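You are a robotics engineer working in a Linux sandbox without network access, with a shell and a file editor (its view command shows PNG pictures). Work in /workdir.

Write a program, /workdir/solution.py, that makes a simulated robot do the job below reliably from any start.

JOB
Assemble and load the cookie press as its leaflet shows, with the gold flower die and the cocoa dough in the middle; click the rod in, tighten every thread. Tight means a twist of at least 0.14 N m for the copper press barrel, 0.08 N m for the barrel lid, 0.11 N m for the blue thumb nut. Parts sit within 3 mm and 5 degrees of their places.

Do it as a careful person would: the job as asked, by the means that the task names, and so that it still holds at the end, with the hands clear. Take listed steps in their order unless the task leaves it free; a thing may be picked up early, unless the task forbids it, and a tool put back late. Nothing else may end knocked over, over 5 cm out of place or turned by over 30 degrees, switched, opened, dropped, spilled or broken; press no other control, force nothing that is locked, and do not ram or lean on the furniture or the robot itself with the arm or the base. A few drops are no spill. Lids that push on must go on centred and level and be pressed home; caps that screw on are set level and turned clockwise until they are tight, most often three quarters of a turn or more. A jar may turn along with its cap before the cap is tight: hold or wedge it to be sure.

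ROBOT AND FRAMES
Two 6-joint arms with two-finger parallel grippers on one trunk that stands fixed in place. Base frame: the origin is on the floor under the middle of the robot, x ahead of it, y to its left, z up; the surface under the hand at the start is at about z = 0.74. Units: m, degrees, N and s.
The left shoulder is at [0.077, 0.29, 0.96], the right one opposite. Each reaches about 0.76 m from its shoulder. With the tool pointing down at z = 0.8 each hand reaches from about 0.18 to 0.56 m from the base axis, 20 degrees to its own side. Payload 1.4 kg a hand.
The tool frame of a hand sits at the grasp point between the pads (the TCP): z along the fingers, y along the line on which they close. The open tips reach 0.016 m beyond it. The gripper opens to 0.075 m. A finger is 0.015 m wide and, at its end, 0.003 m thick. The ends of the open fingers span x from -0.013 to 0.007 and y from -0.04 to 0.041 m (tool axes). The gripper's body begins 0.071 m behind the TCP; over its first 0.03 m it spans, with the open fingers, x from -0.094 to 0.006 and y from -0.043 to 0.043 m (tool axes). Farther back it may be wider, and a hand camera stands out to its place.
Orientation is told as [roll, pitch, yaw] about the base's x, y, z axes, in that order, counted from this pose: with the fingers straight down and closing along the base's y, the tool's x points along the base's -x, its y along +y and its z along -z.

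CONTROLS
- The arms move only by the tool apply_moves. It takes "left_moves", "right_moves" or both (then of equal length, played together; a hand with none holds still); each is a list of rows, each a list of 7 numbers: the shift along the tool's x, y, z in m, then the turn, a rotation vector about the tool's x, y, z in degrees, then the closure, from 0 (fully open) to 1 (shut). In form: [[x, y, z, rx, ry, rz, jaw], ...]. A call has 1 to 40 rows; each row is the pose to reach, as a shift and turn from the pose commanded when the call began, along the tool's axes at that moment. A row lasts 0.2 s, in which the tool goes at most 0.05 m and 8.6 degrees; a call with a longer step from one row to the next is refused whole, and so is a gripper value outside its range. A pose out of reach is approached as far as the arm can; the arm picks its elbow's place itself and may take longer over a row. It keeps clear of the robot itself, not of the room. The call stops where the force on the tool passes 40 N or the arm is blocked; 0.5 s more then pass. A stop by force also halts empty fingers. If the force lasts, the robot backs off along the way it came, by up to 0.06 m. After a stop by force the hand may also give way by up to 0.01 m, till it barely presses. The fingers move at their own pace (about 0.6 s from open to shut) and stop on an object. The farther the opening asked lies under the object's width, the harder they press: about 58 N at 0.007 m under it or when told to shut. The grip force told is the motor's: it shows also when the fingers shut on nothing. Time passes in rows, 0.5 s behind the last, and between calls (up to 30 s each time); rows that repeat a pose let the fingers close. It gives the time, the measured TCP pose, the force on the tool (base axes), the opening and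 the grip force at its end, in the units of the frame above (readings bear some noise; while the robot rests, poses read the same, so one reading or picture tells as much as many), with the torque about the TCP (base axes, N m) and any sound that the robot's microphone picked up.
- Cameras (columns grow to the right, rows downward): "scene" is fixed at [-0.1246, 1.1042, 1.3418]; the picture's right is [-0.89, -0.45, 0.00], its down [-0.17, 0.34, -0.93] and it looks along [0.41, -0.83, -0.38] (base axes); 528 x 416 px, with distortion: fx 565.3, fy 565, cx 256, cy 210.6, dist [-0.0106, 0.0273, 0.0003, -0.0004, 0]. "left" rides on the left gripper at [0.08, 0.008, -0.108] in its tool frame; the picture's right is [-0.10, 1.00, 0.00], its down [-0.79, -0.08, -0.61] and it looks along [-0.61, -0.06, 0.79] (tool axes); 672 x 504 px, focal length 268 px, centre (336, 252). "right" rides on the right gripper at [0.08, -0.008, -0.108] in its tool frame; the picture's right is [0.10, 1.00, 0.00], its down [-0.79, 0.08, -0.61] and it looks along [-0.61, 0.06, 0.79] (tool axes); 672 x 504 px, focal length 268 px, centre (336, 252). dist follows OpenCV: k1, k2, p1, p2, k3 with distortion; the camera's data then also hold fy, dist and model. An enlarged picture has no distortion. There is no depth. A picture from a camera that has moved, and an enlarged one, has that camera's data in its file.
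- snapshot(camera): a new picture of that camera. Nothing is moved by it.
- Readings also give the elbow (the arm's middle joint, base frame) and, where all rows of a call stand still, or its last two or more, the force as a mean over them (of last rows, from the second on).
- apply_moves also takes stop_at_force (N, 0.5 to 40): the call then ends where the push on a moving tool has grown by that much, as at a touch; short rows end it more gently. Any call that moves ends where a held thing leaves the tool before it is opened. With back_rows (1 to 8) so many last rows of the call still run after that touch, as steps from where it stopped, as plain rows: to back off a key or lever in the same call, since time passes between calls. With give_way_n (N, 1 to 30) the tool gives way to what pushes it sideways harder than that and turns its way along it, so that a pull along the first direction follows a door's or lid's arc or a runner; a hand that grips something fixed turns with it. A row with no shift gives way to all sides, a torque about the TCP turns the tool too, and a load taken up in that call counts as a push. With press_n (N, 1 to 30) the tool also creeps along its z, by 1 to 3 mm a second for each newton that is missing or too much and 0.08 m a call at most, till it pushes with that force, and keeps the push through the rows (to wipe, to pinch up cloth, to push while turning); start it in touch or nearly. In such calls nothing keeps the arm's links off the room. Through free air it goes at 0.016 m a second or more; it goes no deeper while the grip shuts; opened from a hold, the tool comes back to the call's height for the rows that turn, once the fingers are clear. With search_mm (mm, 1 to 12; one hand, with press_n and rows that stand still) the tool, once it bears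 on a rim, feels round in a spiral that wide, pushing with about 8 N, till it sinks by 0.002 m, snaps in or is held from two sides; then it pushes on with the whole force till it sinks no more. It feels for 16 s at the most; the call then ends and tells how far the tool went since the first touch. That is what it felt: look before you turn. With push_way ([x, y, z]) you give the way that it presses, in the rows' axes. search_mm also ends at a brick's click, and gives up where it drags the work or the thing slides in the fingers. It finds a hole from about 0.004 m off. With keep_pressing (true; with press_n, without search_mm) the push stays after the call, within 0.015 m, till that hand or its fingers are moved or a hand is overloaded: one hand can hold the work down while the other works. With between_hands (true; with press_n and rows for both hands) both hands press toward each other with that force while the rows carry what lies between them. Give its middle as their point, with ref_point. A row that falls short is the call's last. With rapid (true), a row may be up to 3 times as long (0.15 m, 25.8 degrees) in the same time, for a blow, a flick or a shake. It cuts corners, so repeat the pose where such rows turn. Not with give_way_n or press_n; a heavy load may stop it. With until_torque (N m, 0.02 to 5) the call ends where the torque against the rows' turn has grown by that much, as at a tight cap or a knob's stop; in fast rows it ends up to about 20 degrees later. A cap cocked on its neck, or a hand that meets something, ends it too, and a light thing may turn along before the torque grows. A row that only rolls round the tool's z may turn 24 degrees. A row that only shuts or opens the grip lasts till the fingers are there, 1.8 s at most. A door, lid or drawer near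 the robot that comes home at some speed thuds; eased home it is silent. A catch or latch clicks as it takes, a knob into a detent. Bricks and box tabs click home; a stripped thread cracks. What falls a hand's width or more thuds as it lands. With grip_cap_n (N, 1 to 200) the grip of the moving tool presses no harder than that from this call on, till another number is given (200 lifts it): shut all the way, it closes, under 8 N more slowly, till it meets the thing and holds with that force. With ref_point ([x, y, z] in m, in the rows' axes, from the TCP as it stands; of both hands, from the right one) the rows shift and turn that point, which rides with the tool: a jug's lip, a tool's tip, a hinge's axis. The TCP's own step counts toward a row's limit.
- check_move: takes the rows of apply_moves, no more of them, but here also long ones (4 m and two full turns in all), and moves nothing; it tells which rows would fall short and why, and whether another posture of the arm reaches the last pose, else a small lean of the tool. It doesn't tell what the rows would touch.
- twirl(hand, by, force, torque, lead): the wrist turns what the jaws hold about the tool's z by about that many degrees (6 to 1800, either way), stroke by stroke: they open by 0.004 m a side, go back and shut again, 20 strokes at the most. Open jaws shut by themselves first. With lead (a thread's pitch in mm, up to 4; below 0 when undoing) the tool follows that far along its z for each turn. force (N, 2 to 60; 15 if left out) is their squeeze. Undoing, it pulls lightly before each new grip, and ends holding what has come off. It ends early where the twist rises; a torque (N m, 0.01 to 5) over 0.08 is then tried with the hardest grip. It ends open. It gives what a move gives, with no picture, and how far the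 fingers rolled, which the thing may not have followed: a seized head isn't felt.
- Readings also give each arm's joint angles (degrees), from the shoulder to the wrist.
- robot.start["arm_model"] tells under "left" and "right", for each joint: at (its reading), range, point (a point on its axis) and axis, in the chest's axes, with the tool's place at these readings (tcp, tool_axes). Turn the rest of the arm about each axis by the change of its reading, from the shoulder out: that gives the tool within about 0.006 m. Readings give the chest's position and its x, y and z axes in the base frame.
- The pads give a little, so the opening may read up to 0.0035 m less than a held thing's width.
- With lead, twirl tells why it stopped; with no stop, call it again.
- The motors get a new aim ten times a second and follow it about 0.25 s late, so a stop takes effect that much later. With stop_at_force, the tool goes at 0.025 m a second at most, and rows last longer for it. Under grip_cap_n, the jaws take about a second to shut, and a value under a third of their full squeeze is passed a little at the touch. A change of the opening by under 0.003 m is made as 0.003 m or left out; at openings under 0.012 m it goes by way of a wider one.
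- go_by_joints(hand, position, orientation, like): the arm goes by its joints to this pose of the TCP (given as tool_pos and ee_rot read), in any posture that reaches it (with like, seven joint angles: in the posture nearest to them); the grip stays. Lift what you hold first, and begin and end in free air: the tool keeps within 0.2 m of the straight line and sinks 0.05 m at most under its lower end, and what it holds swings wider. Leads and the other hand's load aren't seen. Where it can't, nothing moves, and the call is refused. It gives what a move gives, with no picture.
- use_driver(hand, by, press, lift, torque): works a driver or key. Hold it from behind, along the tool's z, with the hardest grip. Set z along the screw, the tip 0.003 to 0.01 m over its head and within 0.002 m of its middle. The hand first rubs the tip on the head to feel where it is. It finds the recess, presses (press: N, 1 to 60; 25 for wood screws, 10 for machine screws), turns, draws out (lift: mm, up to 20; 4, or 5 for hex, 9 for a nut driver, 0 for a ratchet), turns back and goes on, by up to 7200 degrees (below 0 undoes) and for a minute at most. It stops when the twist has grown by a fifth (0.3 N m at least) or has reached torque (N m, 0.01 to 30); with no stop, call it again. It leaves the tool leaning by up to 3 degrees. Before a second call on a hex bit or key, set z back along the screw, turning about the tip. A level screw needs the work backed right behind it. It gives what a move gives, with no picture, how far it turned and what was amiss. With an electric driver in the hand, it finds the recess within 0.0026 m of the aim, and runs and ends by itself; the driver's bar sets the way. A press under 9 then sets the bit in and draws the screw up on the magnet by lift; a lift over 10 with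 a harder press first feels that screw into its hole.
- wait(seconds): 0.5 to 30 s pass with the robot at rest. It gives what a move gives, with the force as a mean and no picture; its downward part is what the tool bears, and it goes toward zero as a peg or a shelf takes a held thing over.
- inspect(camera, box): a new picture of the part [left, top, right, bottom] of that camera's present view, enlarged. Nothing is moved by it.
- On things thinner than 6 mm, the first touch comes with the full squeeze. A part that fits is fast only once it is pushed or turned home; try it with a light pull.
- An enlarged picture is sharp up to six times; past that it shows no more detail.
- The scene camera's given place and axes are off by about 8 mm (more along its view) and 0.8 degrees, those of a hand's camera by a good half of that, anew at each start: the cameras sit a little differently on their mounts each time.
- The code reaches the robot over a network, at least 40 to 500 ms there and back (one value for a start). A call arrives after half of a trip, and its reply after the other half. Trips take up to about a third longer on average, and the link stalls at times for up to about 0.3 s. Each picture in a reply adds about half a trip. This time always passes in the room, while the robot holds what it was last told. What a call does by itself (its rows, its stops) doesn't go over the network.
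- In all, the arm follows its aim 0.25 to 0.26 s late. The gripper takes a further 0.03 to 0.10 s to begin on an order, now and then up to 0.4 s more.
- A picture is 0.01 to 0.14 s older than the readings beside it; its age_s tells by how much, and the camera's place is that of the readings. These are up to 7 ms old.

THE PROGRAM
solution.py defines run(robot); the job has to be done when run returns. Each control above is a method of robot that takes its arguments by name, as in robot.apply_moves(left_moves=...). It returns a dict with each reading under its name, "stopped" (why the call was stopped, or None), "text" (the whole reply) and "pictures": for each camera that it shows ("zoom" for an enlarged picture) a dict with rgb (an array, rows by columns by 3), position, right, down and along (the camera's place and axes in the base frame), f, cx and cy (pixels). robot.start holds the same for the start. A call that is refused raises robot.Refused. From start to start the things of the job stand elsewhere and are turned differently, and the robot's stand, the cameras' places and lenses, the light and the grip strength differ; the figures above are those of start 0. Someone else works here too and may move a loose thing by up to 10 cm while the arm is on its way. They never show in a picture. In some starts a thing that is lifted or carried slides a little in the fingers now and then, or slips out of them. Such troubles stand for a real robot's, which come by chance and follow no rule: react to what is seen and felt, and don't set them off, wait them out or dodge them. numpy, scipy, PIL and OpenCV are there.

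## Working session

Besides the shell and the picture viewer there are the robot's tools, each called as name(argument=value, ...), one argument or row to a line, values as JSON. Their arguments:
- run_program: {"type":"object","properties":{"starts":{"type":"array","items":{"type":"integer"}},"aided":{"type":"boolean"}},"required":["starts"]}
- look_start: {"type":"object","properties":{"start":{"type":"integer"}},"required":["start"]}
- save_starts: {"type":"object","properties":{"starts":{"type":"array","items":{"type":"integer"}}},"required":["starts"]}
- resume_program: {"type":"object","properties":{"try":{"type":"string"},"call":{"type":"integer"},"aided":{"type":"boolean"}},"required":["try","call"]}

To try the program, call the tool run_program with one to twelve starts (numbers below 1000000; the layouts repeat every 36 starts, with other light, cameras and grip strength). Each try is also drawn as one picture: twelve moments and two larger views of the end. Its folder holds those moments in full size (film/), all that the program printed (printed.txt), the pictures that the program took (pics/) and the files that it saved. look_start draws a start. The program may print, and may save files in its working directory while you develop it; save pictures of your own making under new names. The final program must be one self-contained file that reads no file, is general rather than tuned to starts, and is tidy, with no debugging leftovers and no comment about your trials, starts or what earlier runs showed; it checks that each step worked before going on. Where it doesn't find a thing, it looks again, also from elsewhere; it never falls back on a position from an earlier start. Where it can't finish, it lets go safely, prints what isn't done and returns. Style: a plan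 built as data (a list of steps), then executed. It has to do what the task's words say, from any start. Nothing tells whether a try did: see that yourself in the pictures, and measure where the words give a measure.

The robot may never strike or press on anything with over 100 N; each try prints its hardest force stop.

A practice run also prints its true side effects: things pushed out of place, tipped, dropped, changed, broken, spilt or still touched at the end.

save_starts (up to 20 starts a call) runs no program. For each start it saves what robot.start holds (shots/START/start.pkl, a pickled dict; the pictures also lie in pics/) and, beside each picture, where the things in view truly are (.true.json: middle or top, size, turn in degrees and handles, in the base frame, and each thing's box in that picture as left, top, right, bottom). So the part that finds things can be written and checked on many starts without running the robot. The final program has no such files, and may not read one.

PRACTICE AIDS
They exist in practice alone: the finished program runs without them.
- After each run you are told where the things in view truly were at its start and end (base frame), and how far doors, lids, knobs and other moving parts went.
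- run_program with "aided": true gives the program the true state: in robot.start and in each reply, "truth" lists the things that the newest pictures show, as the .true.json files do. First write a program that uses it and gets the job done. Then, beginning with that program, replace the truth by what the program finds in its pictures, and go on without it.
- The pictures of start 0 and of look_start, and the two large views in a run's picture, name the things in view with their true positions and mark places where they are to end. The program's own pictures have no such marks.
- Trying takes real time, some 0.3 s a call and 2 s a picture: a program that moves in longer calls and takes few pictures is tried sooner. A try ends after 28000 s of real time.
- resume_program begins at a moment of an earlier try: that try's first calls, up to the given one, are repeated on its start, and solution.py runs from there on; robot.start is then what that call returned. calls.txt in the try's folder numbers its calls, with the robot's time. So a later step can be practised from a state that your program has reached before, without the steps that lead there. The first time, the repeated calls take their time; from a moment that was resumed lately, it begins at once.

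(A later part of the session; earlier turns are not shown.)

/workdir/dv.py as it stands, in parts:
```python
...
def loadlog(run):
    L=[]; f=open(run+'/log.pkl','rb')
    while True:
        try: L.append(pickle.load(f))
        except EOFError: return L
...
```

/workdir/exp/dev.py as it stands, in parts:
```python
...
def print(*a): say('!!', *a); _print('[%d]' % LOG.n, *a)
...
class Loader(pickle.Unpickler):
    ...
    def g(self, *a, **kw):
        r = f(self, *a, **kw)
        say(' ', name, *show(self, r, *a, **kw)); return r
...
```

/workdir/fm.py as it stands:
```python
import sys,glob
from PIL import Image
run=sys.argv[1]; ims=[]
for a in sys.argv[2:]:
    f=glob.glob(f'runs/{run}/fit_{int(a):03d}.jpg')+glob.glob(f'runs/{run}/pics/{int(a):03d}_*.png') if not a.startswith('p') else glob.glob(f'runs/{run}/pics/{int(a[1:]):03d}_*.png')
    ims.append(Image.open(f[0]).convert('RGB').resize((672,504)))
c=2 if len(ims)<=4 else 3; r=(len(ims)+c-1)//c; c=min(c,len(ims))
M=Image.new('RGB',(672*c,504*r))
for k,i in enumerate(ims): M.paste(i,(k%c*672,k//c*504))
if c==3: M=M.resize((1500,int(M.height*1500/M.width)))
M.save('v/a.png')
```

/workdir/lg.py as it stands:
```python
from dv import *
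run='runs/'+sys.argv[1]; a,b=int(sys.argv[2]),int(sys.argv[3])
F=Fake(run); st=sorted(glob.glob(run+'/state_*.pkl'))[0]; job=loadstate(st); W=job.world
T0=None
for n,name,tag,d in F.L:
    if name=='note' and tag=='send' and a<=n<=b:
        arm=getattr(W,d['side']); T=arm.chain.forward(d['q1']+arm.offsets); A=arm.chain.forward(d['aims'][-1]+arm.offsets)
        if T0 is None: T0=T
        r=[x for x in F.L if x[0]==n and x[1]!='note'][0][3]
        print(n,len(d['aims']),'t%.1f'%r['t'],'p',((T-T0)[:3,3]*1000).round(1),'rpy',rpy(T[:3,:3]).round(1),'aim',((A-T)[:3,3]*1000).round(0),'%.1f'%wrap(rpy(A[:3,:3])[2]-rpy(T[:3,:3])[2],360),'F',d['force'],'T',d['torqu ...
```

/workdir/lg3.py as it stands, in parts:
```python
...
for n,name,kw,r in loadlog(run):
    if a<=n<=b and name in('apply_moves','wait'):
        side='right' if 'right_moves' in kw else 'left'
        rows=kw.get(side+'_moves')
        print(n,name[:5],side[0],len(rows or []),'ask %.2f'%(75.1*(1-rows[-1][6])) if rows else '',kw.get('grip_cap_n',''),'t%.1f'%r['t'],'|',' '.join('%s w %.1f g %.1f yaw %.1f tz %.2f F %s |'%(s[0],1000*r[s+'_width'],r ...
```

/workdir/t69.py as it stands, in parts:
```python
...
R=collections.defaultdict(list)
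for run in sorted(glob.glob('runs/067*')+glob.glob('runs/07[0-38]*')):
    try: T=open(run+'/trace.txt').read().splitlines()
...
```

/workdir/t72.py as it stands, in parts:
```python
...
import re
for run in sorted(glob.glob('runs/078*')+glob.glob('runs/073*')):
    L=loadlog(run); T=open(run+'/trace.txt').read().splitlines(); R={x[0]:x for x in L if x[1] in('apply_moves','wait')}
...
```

```bash
cd /workdir && cat > t74.py <<'EOF'
from dv import *
for run in sorted(glob.glob('runs/079*')+glob.glob('runs/078*')+glob.glob('runs/073*')+glob.glob('runs/072*')+glob.glob('runs/071*')):
    try: L=[x for x in loadlog(run) if x[1] in('apply_moves','wait')]
    except Exception as e: continue
    out=[]
    for p,a,b,c in zip(L,L[1:],L[2:],L[3:]):
        side='right' if 'right_moves' in a[2] else 'left'
        ra=a[2].get(side+'_moves'); rb=b[2].get(side+'_moves')
        if ra and rb and a[2].get('grip_cap_n')==200 and abs(75.1*(1-ra[-1][6])-45)<.1 and len(rb)==1:
            w=lambda x:1000*x[3][side+'_width']; g=lambda x:x[3][side+'_grasp_force']
            out.append('%s %.1f>%.1f a%.2f>%.1f g%.1f/%.1f dt%.1f%s'%(side[0],w(p),w(a),75.1*(1-rb[-1][6]),w(b),g(b),g(c),b[3]['t']-a[3]['t'],' CRASH' if 'crash' in b[3]['text']+c[3]['text'] else ''))
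    print(run[5:].replace('start',''),' | '.join(out))
EOF
python3 t74.py
```

```text
071_10 l 54.2>45.2 a38.55>38.4 g1.5/1.1 dt0.9 | l 54.4>44.4 a38.75>38.4 g0.1/0.0 dt1.0 | l 38.4>44.5 a37.85>38.2 g3.5/3.6 dt1.1 | l 55.1>45.1 a39.45>38.9 g0.0/0.1 dt1.1 | l 38.9>45.1 a38.45>38.4 g2.3/2.6 dt1.1
071_11 l 54.4>44.5 a38.85>38.9 g1.3/1.5 dt1.2 | l 54.8>44.9 a39.25>38.9 g0.5/0.0 dt1.2 | l 38.9>44.9 a38.25>38.5 g2.8/3.8 dt1.3 | l 54.4>44.5 a38.85>38.5 g0.4/0.0 dt1.2 | l 38.5>44.5 a37.85>38.1 g3.1/2.4 dt1.2
071_12 l 54.9>45.0 a39.35>39.0 g0.0/0.0 dt0.9 | l 39.0>45.0 a38.35>38.1 g2.1/2.1 dt1.2 | l 54.9>45.0 a39.35>39.0 g0.6/0.0 dt1.1 | l 39.0>45.0 a38.35>38.7 g2.9/2.5 dt0.9 | l 54.6>44.7 a39.05>38.7 g1.6/0.7 dt1.2
071_13 l 53.8>44.8 a39.15>39.0 g0.8/0.2 dt1.0 | l 39.0>45.1 a38.45>38.4 g3.5/2.9 dt1.2 | l 54.4>44.5 a38.85>38.7 g1.2/0.9 dt1.3 | l 54.7>44.8 a39.15>38.7 g0.8/0.1 dt1.2 | l 38.7>44.8 a38.15>38.4 g3.4/3.3 dt1.4
071_14 l 56.0>45.2 a38.55>38.4 g0.5/0.1 dt1.2 | l 38.4>45.2 a37.55>38.4 g4.3/4.5 dt1.2 | l 55.2>44.8 a39.15>39.2 g0.2/0.1 dt1.0 | l 39.2>44.8 a38.15>38.4 g2.8/2.5 dt1.2 | l 54.4>44.8 a39.15>39.6 g0.1/0.1 dt1.3 | l 39.6>44.8 a38.15>38.4 g0.0/0.0 dt1.3 | l 38.4>44.8 a37.15>35.2 g0.0/0.0 dt1.2 CRASH
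071_15 l 55.9>44.9 a39.25>38.9 g0.0/0.0 dt1.0 | l 38.9>44.9 a38.25>38.4 g2.1/1.9 dt1.1 | l 55.0>45.1 a39.45>38.9 g0.0/0.0 dt0.8 | l 38.9>45.1 a38.45>38.4 g1.3/1.5 dt1.1 | l 55.0>45.1 a39.45>38.9 g0.1/0.0 dt1.1 | l 38.9>45.1 a38.45>38.4 g1.9/2.2 dt1.1
071_8 l 54.0>44.8 a39.15>38.9 g0.1/0.1 dt1.2 | l 38.9>44.8 a38.15>38.1 g1.8/1.4 dt1.0 | l 55.1>45.1 a39.45>38.9 g0.1/0.1 dt1.1 | l 38.9>45.1 a38.45>38.6 g2.9/2.5 dt1.2 | l 54.5>44.6 a38.95>38.6 g0.2/0.1 dt1.0 | l 38.6>44.6 a37.95>38.1 g2.9/3.0 dt1.1
071_9 l 55.8>45.0 a39.35>38.7 g0.0/0.0 dt0.8 | l 38.7>45.0 a38.35>38.1 g1.8/1.4 dt1.0 | l 54.9>45.0 a39.35>39.1 g0.1/0.1 dt0.8 | l 39.1>45.0 a38.35>38.4 g1.1/0.8 dt1.0 | l 54.9>45.0 a39.35>39.1 g0.6/0.1 dt1.0 | l 39.1>45.0 a38.35>38.1 g1.0/1.3 dt1.0
072_11 l 55.4>45.3 a38.65>38.7 g1.9/2.1 dt1.2 | l 54.8>44.7 a39.05>38.9 g0.5/0.8 dt1.2 | l 38.9>44.9 a38.25>38.5 g3.9/3.4 dt1.2 | l 54.4>44.5 a38.85>38.5 g0.4/0.3 dt1.2 | l 38.5>44.5 a37.85>37.9 g2.7/2.9 dt1.2
072_14 
072_16 l 55.0>45.1 a39.45>39.1 g0.2/0.0 dt0.9 | l 39.1>45.1 a38.45>38.2 g1.6/1.1 dt1.0 | l 55.0>44.9 a39.25>39.1 g0.0/0.0 dt1.1 | l 39.1>44.9 a38.25>38.4 g2.7/2.9 dt1.1 | l 54.6>44.5 a38.85>38.9 g1.9/1.0 dt1.1
072_17 l 54.1>45.1 a39.45>39.0 g0.0/0.2 dt1.0 | l 39.0>45.1 a38.45>38.4 g0.2/1.0 dt1.0 | l 55.0>45.1 a39.45>39.0 g0.0/0.1 dt1.0 | l 39.0>45.1 a38.45>38.4 g2.0/2.6 dt1.1 | l 54.4>44.5 a38.85>38.7 g1.5/0.9 dt1.0
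072_18 r 55.0>45.0 a39.35>39.0 g0.0/0.1 dt1.1 | r 39.0>45.0 a38.35>38.2 g1.1/1.6 dt1.1 | l 54.9>44.9 a39.25>38.7 g0.2/0.1 dt0.9 | l 38.7>44.9 a38.25>38.1 g1.7/1.8 dt1.1 | l 55.0>45.0 a39.35>39.0 g0.2/0.0 dt0.9 | l 39.0>45.0 a38.35>38.2 g1.8/0.9 dt1.1 | l 55.0>45.0 a39.35>39.0 g0.0/0.0 dt1.1 | l 39.0>45.0 a38.35>38.5 g2.7/3.2 dt1.0
072_19 r 55.0>44.9 a39.25>39.0 g0.0/0.1 dt0.8 | r 39.0>44.9 a38.25>38.6 g2.6/2.1 dt0.8 | l 56.2>45.2 a38.55>38.6 g2.3/2.4 dt1.0 | l 54.6>44.5 a38.85>38.6 g1.4/1.4 dt0.8 | r 54.6>44.5 a38.85>38.6 g1.4/0.7 dt1.0 | l 55.0>44.9 a39.25>39.0 g0.8/0.1 dt1.0 | l 39.0>44.9 a38.25>38.6 g3.0/2.6 dt1.0
072_20 
072_21 r 55.0>45.0 a39.35>39.0 g0.0/0.1 dt0.8 | r 39.0>45.0 a38.35>38.3 g1.5/1.8 dt1.0 | l 54.0>45.0 a39.35>39.0 g0.0/0.1 dt1.0 | l 39.0>45.0 a38.35>38.5 g2.7/3.1 dt1.0 | l 54.5>44.5 a38.85>38.7 g1.3/0.4 dt0.8 | l 38.7>44.7 a38.05>38.3 g3.8/4.0 dt1.0 | r 55.2>45.2 a38.55>38.4 g0.7/1.2 dt1.0 | l 55.0>45.0 a39.35>39.0 g0.5/0.0 dt1.0 | l 39.0>45.0 a38.35>38.5 g3.2/2.6 dt1.0
072_22 l 54.0>45.0 a39.35>39.0 g0.1/0.1 dt0.8 | l 39.0>45.0 a38.35>38.2 g1.2/0.7 dt0.8 | l 54.9>45.0 a39.35>39.0 g0.4/0.2 dt0.9 | l 39.0>45.0 a38.35>38.6 g3.0/3.2 dt1.0 | l 54.5>44.6 a38.95>38.8 g1.1/1.8 dt0.8
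073_23 
073_24 l 54.0>45.0 a39.35>39.0 g0.1/0.1 dt1.0 | l 39.0>45.0 a38.35>38.4 g3.0/3.3 dt0.9 | l 54.4>44.4 a38.75>38.4 g0.0/0.1 dt1.1 | l 38.4>44.4 a37.75>38.0 g2.9/3.4 dt1.1 | l 55.0>45.0 a39.35>39.0 g0.0/0.1 dt1.1 | l 39.0>45.0 a38.35>38.2 g0.6/1.6 dt0.9
073_25 l 54.9>45.1 a39.45>39.2 g0.1/0.0 dt1.1 | l 39.2>45.1 a38.45>38.5 g1.8/1.5 dt1.2 | l 54.9>45.1 a39.45>38.8 g0.5/0.0 dt1.2 | l 38.8>45.1 a38.45>38.5 g3.3/3.0 dt1.1 | l 54.6>44.4 a38.75>38.8 g1.4/1.5 dt1.2
073_26 l 55.4>45.2 a38.55>38.3 g0.0/0.5 dt1.1 | l 38.3>45.2 a37.55>38.0 g3.9/3.6 dt1.3 | l 55.1>44.9 a39.25>38.9 g0.0/0.2 dt1.2 | l 38.9>44.9 a38.25>38.3 g1.3/1.4 dt1.2 | l 55.1>44.9 a39.25>38.9 g0.0/0.0 dt1.3 | l 38.9>44.9 a38.25>38.3 g1.8/1.6 dt1.1
073_27 l 54.9>44.9 a39.25>38.9 g0.1/0.1 dt1.0 | l 38.9>44.9 a38.25>38.4 g2.7/3.2 dt1.0 | l 55.1>45.1 a39.45>38.9 g0.2/0.1 dt1.0 | l 38.9>45.1 a38.45>38.2 g1.7/1.3 dt0.8 | l 55.1>45.1 a39.45>38.9 g0.2/0.1 dt1.0 | l 38.9>45.1 a38.45>38.4 g3.0/3.4 dt1.0
073_28 l 54.2>45.3 a38.65>38.7 g2.7/2.3 dt1.2 | l 54.6>44.6 a38.95>38.7 g0.3/0.1 dt1.2 | l 38.7>44.6 a37.95>38.4 g3.7/3.7 dt1.4 | l 54.9>45.0 a39.35>39.1 g0.1/0.0 dt1.2 | l 39.1>45.0 a38.35>38.7 g2.9/2.9 dt1.5
073_29 l 55.0>44.9 a39.25>38.9 g0.0/0.0 dt1.2 | l 38.9>44.9 a38.25>38.4 g2.0/2.1 dt1.2 | l 55.0>45.1 a39.45>39.1 g0.0/0.0 dt1.2 | l 39.1>45.1 a38.45>38.4 g2.0/1.5 dt1.1 | l 55.0>45.1 a39.45>39.1 g0.0/0.1 dt1.2 | l 39.1>45.1 a38.45>38.4 g2.0/1.7 dt1.0
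073_30 l 54.8>44.8 a39.15>38.9 g0.7/0.3 dt1.0 | l 38.9>44.8 a38.15>38.6 g3.6/4.0 dt1.0 | l 54.5>44.6 a38.95>38.6 g0.6/0.7 dt1.0 | l 38.6>44.8 a38.15>38.3 g3.3/3.6 dt0.8 | l 55.1>45.1 a39.45>38.9 g0.4/0.1 dt1.0 | l 38.9>45.1 a38.45>38.6 g3.0/2.7 dt1.0
078_31 l 56.0>44.8 a39.15>38.8 g0.4/0.1 dt1.0 | l 38.8>45.1 a38.45>38.5 g3.2/3.3 dt1.0 | l 54.6>44.4 a38.75>38.8 g1.1/1.3 dt1.2 | l 54.6>44.8 a39.15>38.8 g0.1/0.1 dt1.1 | l 38.8>44.8 a38.15>38.1 g2.1/1.5 dt1.2
078_32 l 54.4>45.2 a38.55>38.4 g1.7/1.5 dt1.0 | l 54.4>44.4 a38.75>38.8 g1.2/1.2 dt1.0 | l 54.8>44.8 a39.15>38.8 g0.6/0.0 dt0.8 | l 38.8>44.8 a38.15>38.4 g3.5/4.0 dt1.1
078_33 l 55.2>45.4 a38.75>38.4 g0.4/0.9 dt1.3 | l 38.4>45.4 a37.75>38.1 g4.4/4.0 dt1.4 | l 54.9>45.1 a39.45>38.9 g0.1/0.1 dt1.1 | l 38.9>45.1 a38.45>38.6 g2.9/3.3 dt1.6 | l 54.6>44.5 a38.85>38.9 g1.9/1.9 dt1.1
078_34 r 54.9>45.0 a39.35>39.1 g0.1/0.1 dt1.2 | r 39.1>45.0 a38.35>38.4 g2.1/2.1 dt1.2 | l 54.9>45.0 a39.35>39.1 g0.1/0.1 dt1.2 | l 39.1>45.0 a38.35>38.4 g2.0/2.0 dt1.2 | l 54.9>45.0 a39.35>39.1 g0.0/0.4 dt1.0 | l 39.1>45.0 a38.35>38.7 g2.5/2.6 dt1.2 | l 54.6>44.6 a38.95>38.7 g1.2/1.6 dt1.1
078_35 l 54.6>44.7 a39.05>38.7 g0.1/1.0 dt1.1 | l 38.7>44.7 a38.05>38.4 g2.8/2.9 dt1.2 | l 54.9>45.0 a39.35>39.0 g0.4/0.0 dt1.0 | l 39.0>45.0 a38.35>38.7 g2.9/2.9 dt1.1 | l 54.6>44.7 a39.05>38.7 g1.0/1.1 dt1.1
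078_37 r 55.0>44.9 a39.25>39.1 g0.1/0.0 dt0.8 | r 39.1>44.9 a38.25>38.5 g3.0/2.8 dt1.0 | l 55.4>45.4 a38.75>38.6 g2.1/2.3 dt0.8 | l 54.7>44.7 a39.05>38.6 g0.2/0.1 dt0.9 | l 38.6>44.7 a38.05>38.1 g3.3/2.6 dt0.8 | r 54.5>44.5 a38.85>38.8 g1.9/0.8 dt1.0 | l 55.0>44.9 a39.25>39.1 g0.1/0.1 dt1.0 | l 39.1>44.9 a38.25>38.5 g3.1/2.5 dt0.9
078_38 l 55.1>45.0 a39.35>38.9 g0.2/0.1 dt0.9 | l 38.9>45.0 a38.35>38.5 g3.1/2.5 dt1.0 | l 54.4>44.3 a38.65>38.9 g1.3/1.1 dt1.0 | l 54.7>44.6 a38.95>38.9 g0.4/0.4 dt0.8 | l 38.9>45.0 a38.35>38.5 g2.9/4.0 dt1.0
078_39 l 53.9>45.1 a39.45>38.8 g0.3/0.1 dt1.0 | l 38.8>45.1 a38.45>38.5 g3.0/3.1 dt0.9 | l 54.6>44.4 a38.75>38.8 g1.6/1.0 dt1.0 | l 54.6>44.8 a39.15>38.8 g1.3/0.9 dt0.9 | r 54.9>45.1 a39.45>38.8 g0.1/0.1 dt1.0 | r 38.8>45.1 a38.45>38.5 g2.7/2.3 dt0.9
079_40 l 55.9>45.1 a39.45>38.9 g0.0/0.1 dt0.9 | l 38.9>45.1 a38.45>38.4 g2.7/3.0 dt0.9 | l 54.5>44.4 a38.75>38.6 g0.5/1.7 dt1.0 | l 54.7>44.6 a38.95>38.9 g0.2/0.2 dt0.8 | l 38.9>44.9 a38.25>38.4 g3.2/3.2 dt1.0
079_41 l 54.8>44.8 a39.15>38.8 g0.1/0.1 dt1.1 | l 38.8>44.8 a38.15>38.2 g3.6/3.5 dt0.9 | l 55.0>45.0 a39.35>39.0 g0.0/0.0 dt1.0 | l 39.0>45.0 a38.35>38.2 g2.0/1.9 dt1.1 | l 55.0>45.0 a39.35>39.0 g0.0/0.0 dt1.1 | l 39.0>45.0 a38.35>38.2 g1.4/2.1 dt1.1
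079_42 l 53.9>44.9 a39.25>38.9 g0.1/0.1 dt1.5 | l 39.0>45.0 a38.35>38.5 g3.0/3.1 dt1.6 | l 54.4>44.5 a38.85>38.5 g0.0/0.0 dt1.5 | l 38.5>44.5 a37.85>37.9 g3.2/2.9 dt1.4 | l 55.0>45.0 a39.35>39.0 g0.0/0.1 dt1.3 | l 39.0>45.0 a38.35>38.2 g1.4/1.5 dt1.5
079_43 l 55.0>45.0 a39.35>39.0 g0.1/0.0 dt1.0 | l 39.0>45.0 a38.35>38.4 g2.3/2.4 dt1.1 | l 54.4>44.5 a38.85>38.7 g1.2/1.6 dt1.3 | l 54.8>44.7 a39.05>38.9 g1.0/1.3 dt1.3
079_44 l 54.8>44.7 a39.05>38.7 g0.1/0.1 dt0.8 | l 38.7>44.7 a38.05>38.1 g2.5/2.6 dt0.8 | l 55.0>45.0 a39.35>39.0 g0.1/0.0 dt1.0 | l 39.0>45.0 a38.35>38.5 g2.4/3.0 dt1.0 | l 54.4>44.5 a38.85>38.7 g0.6/1.5 dt1.0
079_45 l 55.9>44.7 a39.05>38.7 g0.0/0.1 dt0.9 | l 38.7>44.7 a38.05>38.2 g1.6/1.8 dt0.9 | l 55.1>45.0 a39.35>39.0 g0.0/0.1 dt1.1 | l 39.0>45.0 a38.35>38.2 g1.6/1.4 dt1.0 | l 55.1>45.0 a39.35>39.0 g0.1/0.0 dt1.1 | l 39.0>45.0 a38.35>38.2 g1.4/1.6 dt1.0
079_46 l 53.9>44.9 a39.25>38.9 g0.1/0.1 dt1.0 | l 38.9>44.9 a38.25>38.3 g2.4/2.0 dt1.0 | l 55.1>44.9 a39.25>38.9 g0.1/0.1 dt1.0 | l 38.9>44.9 a38.25>38.3 g2.1/2.2 dt1.0 | l 55.1>44.9 a39.25>38.9 g0.0/0.1 dt1.0 | l 38.9>44.9 a38.25>38.3 g2.0/2.5 dt1.1
079_47 l 54.9>45.0 a39.35>38.7 g0.3/0.8 dt1.0 | l 38.7>45.0 a38.35>38.4 g2.9/3.3 dt0.9 | l 54.6>44.6 a38.95>38.7 g1.3/1.8 dt0.9 | l 54.9>45.0 a39.35>39.7 g0.4/0.5 dt0.9 | l 39.7>45.0 a38.35>38.7 g0.0/0.0 dt1.9 CRASH
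```

```bash
cd /workdir && python3 fm.py 079_start47 253 281 294 297 309 321 && python3 lg.py 079_start47 293 308
```

```text
293 28 t493.4 p [0. 0. 0.] rpy [  0.  -20.  -44.7] aim [-2. -2. -5.] -0.1 F [1.  0.6 0. ] T [ 0.05  0.04 -0.03] w54.9 
295 7 t495.9 p [ -3.8  -3.6 -29.2] rpy [ -0.1 -19.8 -45. ] aim [-3.  0. -9.] -0.0 F [ 0.5 -0.8  0.7] T [ 0.    0.02 -0.04] w54.9 
296 1 t496.8 p [ -2.5  -4.8 -28.9] rpy [ -0.3 -20.2 -44.9] aim [-0. -3. -1.] -0.1 F [ 2.2 -1.9 -0.2] T [ 0.06  0.03 -0.02] w54.9 
298 1 t498.2 p [ -2.9  -4.2 -29.1] rpy [ -0.1 -19.8 -45. ] aim [ 0. -0. -1.] -0.0 F [-4.2  5.5  0.2] T [-0.01 -0.04  0.03] w54.9 
299 1 t499.1 p [ -0.8  -7.2 -27.3] rpy [ -0.3 -20.8 -44.7] aim [-1. -0. -2.] 0.2 F [ 1.4 -1.2  1.3] T [ 0.06  0.04 -0.02] w54.9 
300 1 t500.0 p [ -2.4  -5.3 -25.6] rpy [ -0.2 -20.  -44.7] aim [-1.  0. -3.] -0.1 F [-2.9  3.7  0.8] T [-0.04 -0.02  0.  ] w54.9 
301 1 t500.9 p [ -1.9  -5.6 -25.1] rpy [ -0.2 -20.1 -44.7] aim [-0. -1. -1.] -0.0 F [-2.7  3.5  0.2] T [0.01 0.01 0.02] w54.9 
302 2 t502.0 p [ -1.8  -6.  -25.2] rpy [ -0.2 -20.1 -44.7] aim [-0. -1. -1.] -0.0 F [-0.91  1.38  0.07] T [0.03 0.01 0.01] w45.0 
303 1 t502.9 p [ -1.8  -6.  -25.2] rpy [ -0.2 -20.1 -44.8] aim [-0. -1. -1.] 0.1 F [-0.29  0.71  0.27] T [-0.01 -0.01  0.  ] w39.7 
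305 2 t505.3 p [ -1.8  -6.  -25.2] rpy [ -0.2 -20.1 -44.8] aim [-0. -1. -1.] 0.1 F [-0.75  0.96  0.01] T [ 0.03 -0.01 -0.04] w45.0 
306 1 t507.2 p [ -1.8  -6.  -25.2] rpy [ -0.2 -20.1 -44.8] aim [-0. -1. -1.] 0.1 F [-0.51  1.23  0.15] T [-0.03  0.01 -0.02] w38.7 heard: crash
308 5 t510.1 p [-1.1 -7.3  1.4] rpy [ -0.2 -20.  -44.8] aim [ 1. -2. 12.] -0.0 F [-0.4  0.1 -0.9] T [-0.03 -0.04 -0.04] w38.7 
```

View /workdir/v/a.png

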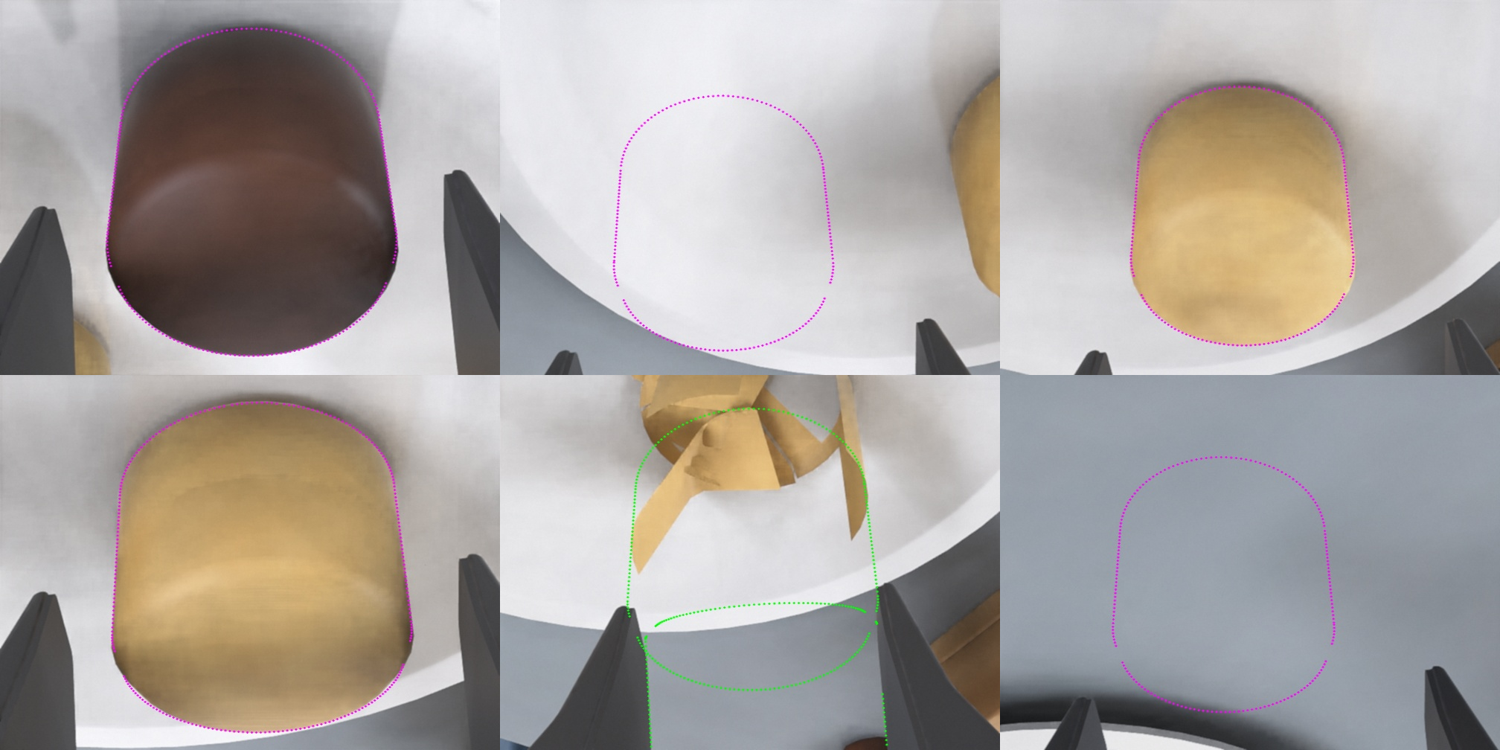

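```bash
cd /workdir && cat > t75.py <<'EOF'
from dv import *
out=[]
for run in sorted(glob.glob('runs/07[0-9]_*')+glob.glob('runs/067*')):
    try: L=[x for x in loadlog(run) if x[1] in('apply_moves','wait')]
    except Exception as e: continue
    o=[]
    for side in('left','right'):
        w=np.unique([round(1000*x[3][side+'_width'],2) for x in L])
        if len(w)<12: o.append('-'); continue
        steps=np.arange(0.12,0.7,0.00002); c=np.cos(2*np.pi*w[None]/steps[:,None]).mean(1)
        o.append('%.3f(%.2f)'%(steps[c.argmax()],c.max()))
    out.append(run[5:].replace('start','')+' '+' '.join(o))
print(' | '.join(out))
EOF
python3 t75.py; ls exp | tr '\n' ' '
```

```text
067_1 0.290(0.83) 0.290(0.89) | 067_2 0.250(0.83) - | 067_3 0.250(0.71) 0.250(0.77) | 067_4 0.330(0.84) - | 067_5 0.167(0.81) - | 067_6 0.156(0.82) - | 070_10 0.243(0.45) - | 070_11 - - | 070_12 - - | 070_13 - - | 070_14 - - | 070_15 - - | 070_16 - - | 070_17 - - | 070_18 - - | 070_7 0.340(0.83) - | 070_8 - - | 070_9 - - | 071_10 0.170(0.51) - | 071_11 0.215(0.41) - | 071_12 0.150(1.00) - | 071_13 0.320(0.86) - | 071_14 0.200(1.00) - | 071_15 0.171(0.77) - | 071_8 0.270(0.83) - | 071_9 0.310(0.82) - | 072_11 0.199(0.44) - | 072_14 - - | 072_16 0.210(0.61) - | 072_17 0.320(0.86) - | 072_18 0.454(0.34) - | 072_19 0.134(0.89) - | 072_20 0.350(0.91) - | 072_21 0.250(0.39) - | 072_22 0.211(0.55) - | 073_23 0.315(0.70) - | 073_24 0.200(1.00) - | 073_25 0.350(0.86) - | 073_26 0.330(0.85) - | 073_27 0.243(0.52) - | 073_28 0.310(0.79) - | 073_29 0.230(0.74) - | 073_30 0.270(0.82) - | 074_25 - - | 074_27 - - | 075_0 - - | 076_22 - - | 077_28 - - | 078_31 0.350(0.88) - | 078_32 0.200(1.00) - | 078_33 0.280(0.82) - | 078_34 0.310(0.80) - | 078_35 0.150(1.00) - | 078_37 0.234(0.29) 0.266(0.56) | 078_38 0.138(0.88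) - | 078_39 0.350(0.88) 0.350(0.86) | 079_40 0.171(0.81) - | 079_41 0.200(1.00) 0.200(1.00) | 079_42 0.300(0.30) - | 079_43 0.300(0.32) - | 079_44 0.300(0.32) - | 079_45 0.260(0.83) - | 079_46 0.290(0.84) - | 079_47 0.310(0.81) -
c1.py c2.py c3.py c4.py c5.py c6.py clib.py common.py dev.py e2.py e3.py e4.py e5.py full.py g1.py h1.py m1.py m10.py m11.py m12.py m13.py m14.py m15.py m16.py m17.py m18.py m19.py m2.py m20.py m21.py m22.py m23.py m24.py m25.py m26.py m27.py m28.py m3.py m4.py m5.py m6.py m7.py m8.py m9.py p1.py p2.py r9.py s1.py 
```

```bash
cd /workdir && for r in runs/03[0-3]*; do echo $r; cat $r/printed.txt | cut -c1-200 | head -60; done
```

```text
runs/030_start0
[198] plan honey 4.02 [  0. -10. -47.] [  0.36  -9.45 -15.06]
[210] died 46.2/0.0~1.0 43.3/0.0~4.1 40.3/0.1~1.5 39.2/0.0 35.5/0.1 CRASH
[212] plan honey 3.88 [  0. -10. -62.] [  0.2   -9.38 -15.03]
[222] died 45.9/0.2~1.1 42.5/0.0~0.7 39.6/0.1~1.2 38.9/0.1~1.5 35.5/0.0 CRASH
[224] plan cocoa 3.66 [  0.   0. -47.] [  0.36   0.55 -15.  ]
[237] died 46.2/0.1 43.3/0.1 40.3/0.3 39.2/0.0~1.1 35.5/0.0~0.6 CRASH
runs/031_start0
52 [47.2] 51.4>47.7/19 51.8>48.1/6 52.2>48.1/6 52.2>48.1/6 52.2>48.1/6 52.2>48.1/6 52.2>48.1/5 52.2>48.1/6 52.2>48.1/6 52.2>48.1/6
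52 [47.2, 47.2] 52.2>48.1/6 52.2>48.1/6 52.2>48.1/6 52.2>48.1/6 52.2>48.1/6 52.2>48.1/6 52.2>48.1/6 52.2>48.1/6 52.2>48.1/6 52.2>48.1/6
52 [46.6] 52.2>47.7/12 51.8>47.7/12 51.8>47.7/13 51.8>47.7/22 51.8>48.1/8 52.2>47.7/12 51.8>48.1/7 52.2>47.7/12 51.8>48.1/7 52.2>47.7/12
52 [46.6, 46.6] 51.8>48.1/7 52.2>47.7/12 51.8>48.1/7 52.2>47.7/12 51.8>47.7/12 51.8>47.7/12 51.8>48.1/7 52.2>47.7/12 51.8>48.1/7 52.2>47.7/12
50.5 [46.6] 50.7>48.1/7 51.1>47.7/12 50.7>47.7/12 50.7>48.1/7 51.1>47.7/13 50.7>47.7/12 50.7>48.1/7 51.1>47.7/12 50.7>47.7/12 50.7>47.7/12
55 [46.6] 54.8>47.7/12 54.8>47.7/12 54.8>48.1/7 55.1>47.7/12 54.8>48.1/7 55.1>47.7/22 54.8>48.1/8 55.1>47.7/12 54.8>48.1/8 55.1>47.7/12
55 [46.6, 46.6] 54.8>48.1/7 55.1>47.7/12 54.8>48.1/7 55.1>47.7/12 54.8>47.4/6 54.4>47.7/6 54.8>47.7/6 54.8>47.7/5 54.8>47.7/6 54.8>47.7/5
52 [45.6] 51.4>47.4/10 51.4>47.4/11 51.4>47.4/11 51.4>47.4/11 51.4>47.4/12 51.4>47.4/12 51.4>47.4/11 51.4>47.4/12 51.4>47.4/12 51.4>47.4/12
55 [50, 47] 54.4>47.7/7 54.8>47.7/6 54.8>47.7/6 54.8>47.7/6 54.8>47.7/6 54.8>47.7/6 54.8>47.7/6 54.8>47.7/6 54.8>47.7/6 54.8>47.7/6
55 [53, 50] 54.8>49.6/0 54.8>49.6/0 54.8>49.6/0 54.8>49.6/0 54.8>49.6/0 54.8>49.6/0 54.8>49.6/0 54.8>49.6/0 54.8>49.6/0 54.8>49.6/0
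runs/032_start0
[205] 46.6/0(0.8)
one 41.0 46.6>40.7/0(1.0) 46.6>40.7/0(1.0) 46.6>40.7/0(1.1) 46.6>40.7/0(1.1) 46.6>40.7/0(1.1) 46.6>40.7/0(1.1) 46.6>40.7/0(0.9) 46.6>40.7/0(1.1)
one 40.5 46.6>40.7/0(1.0) 46.6>40.7/0(0.8) 46.6>40.7/0(1.0) 46.6>40.7/0(1.0) 46.6>40.7/0(1.0) 46.6>40.7/0(1.1) 46.6>40.7/0(0.9) 46.6>40.7/0(1.3)
one 40.0 46.6>40.3/4(0.8) 47.4>40.3/1(5.6) 47.4>39.6/13(1.2) 46.6>40.3/3(1.0) 47.4>40.3/2(5.6) 47.4>39.6/12(1.3) 46.6>40.3/3(1.1) 47.4>40.3/2(5.7)
one 39.5 47.4>40.0/4(1.1) 47.0>40.0/5(1.1) 47.0>40.0/5(0.9) 47.0>40.0/6(0.9) 47.0>39.6/58(0.8) 46.6>39.6/58(1.0) 46.6>39.6/58(1.0) 46.6>39.6/58(1.2)
moving 41.0 46.6>40.7/1(1.0) 46.6>40.7/0(1.1) 46.6>40.7/0(1.1) 46.6>40.7/0(1.1) 46.6>40.7/0(0.9) 46.6>40.7/0(0.8) 46.6>40.7/0(1.0) 46.6>40.7/0(1.0)
moving 40.5 46.6>40.7/0(1.0) 46.6>40.7/0(1.2) 46.6>40.7/0(1.0) 46.6>40.7/0(0.9) 46.6>40.7/0(1.1) 46.6>40.7/0(0.9) 46.6>40.7/0(1.3) 46.6>40.7/0(0.9)
moving 40.0 46.6>40.3/3(0.8) 47.4>40.3/2(5.6) 47.4>39.6/12(1.0) 46.6>40.3/3(1.0) 47.4>40.3/2(5.7) 47.4>39.6/12(1.3) 46.6>40.3/3(0.9) 47.4>40.3/1(5.7)
moving 39.5 47.4>40.0/4(0.9) 47.0>40.0/5(1.3) 47.0>40.0/5(0.8) 47.0>39.6/58(1.2) 46.6>39.6/58(1.0) 46.6>39.6/58(1.0) 46.6>39.6/58(1.3) 46.6>39.6/58(0.9)
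runs/033_start0
```

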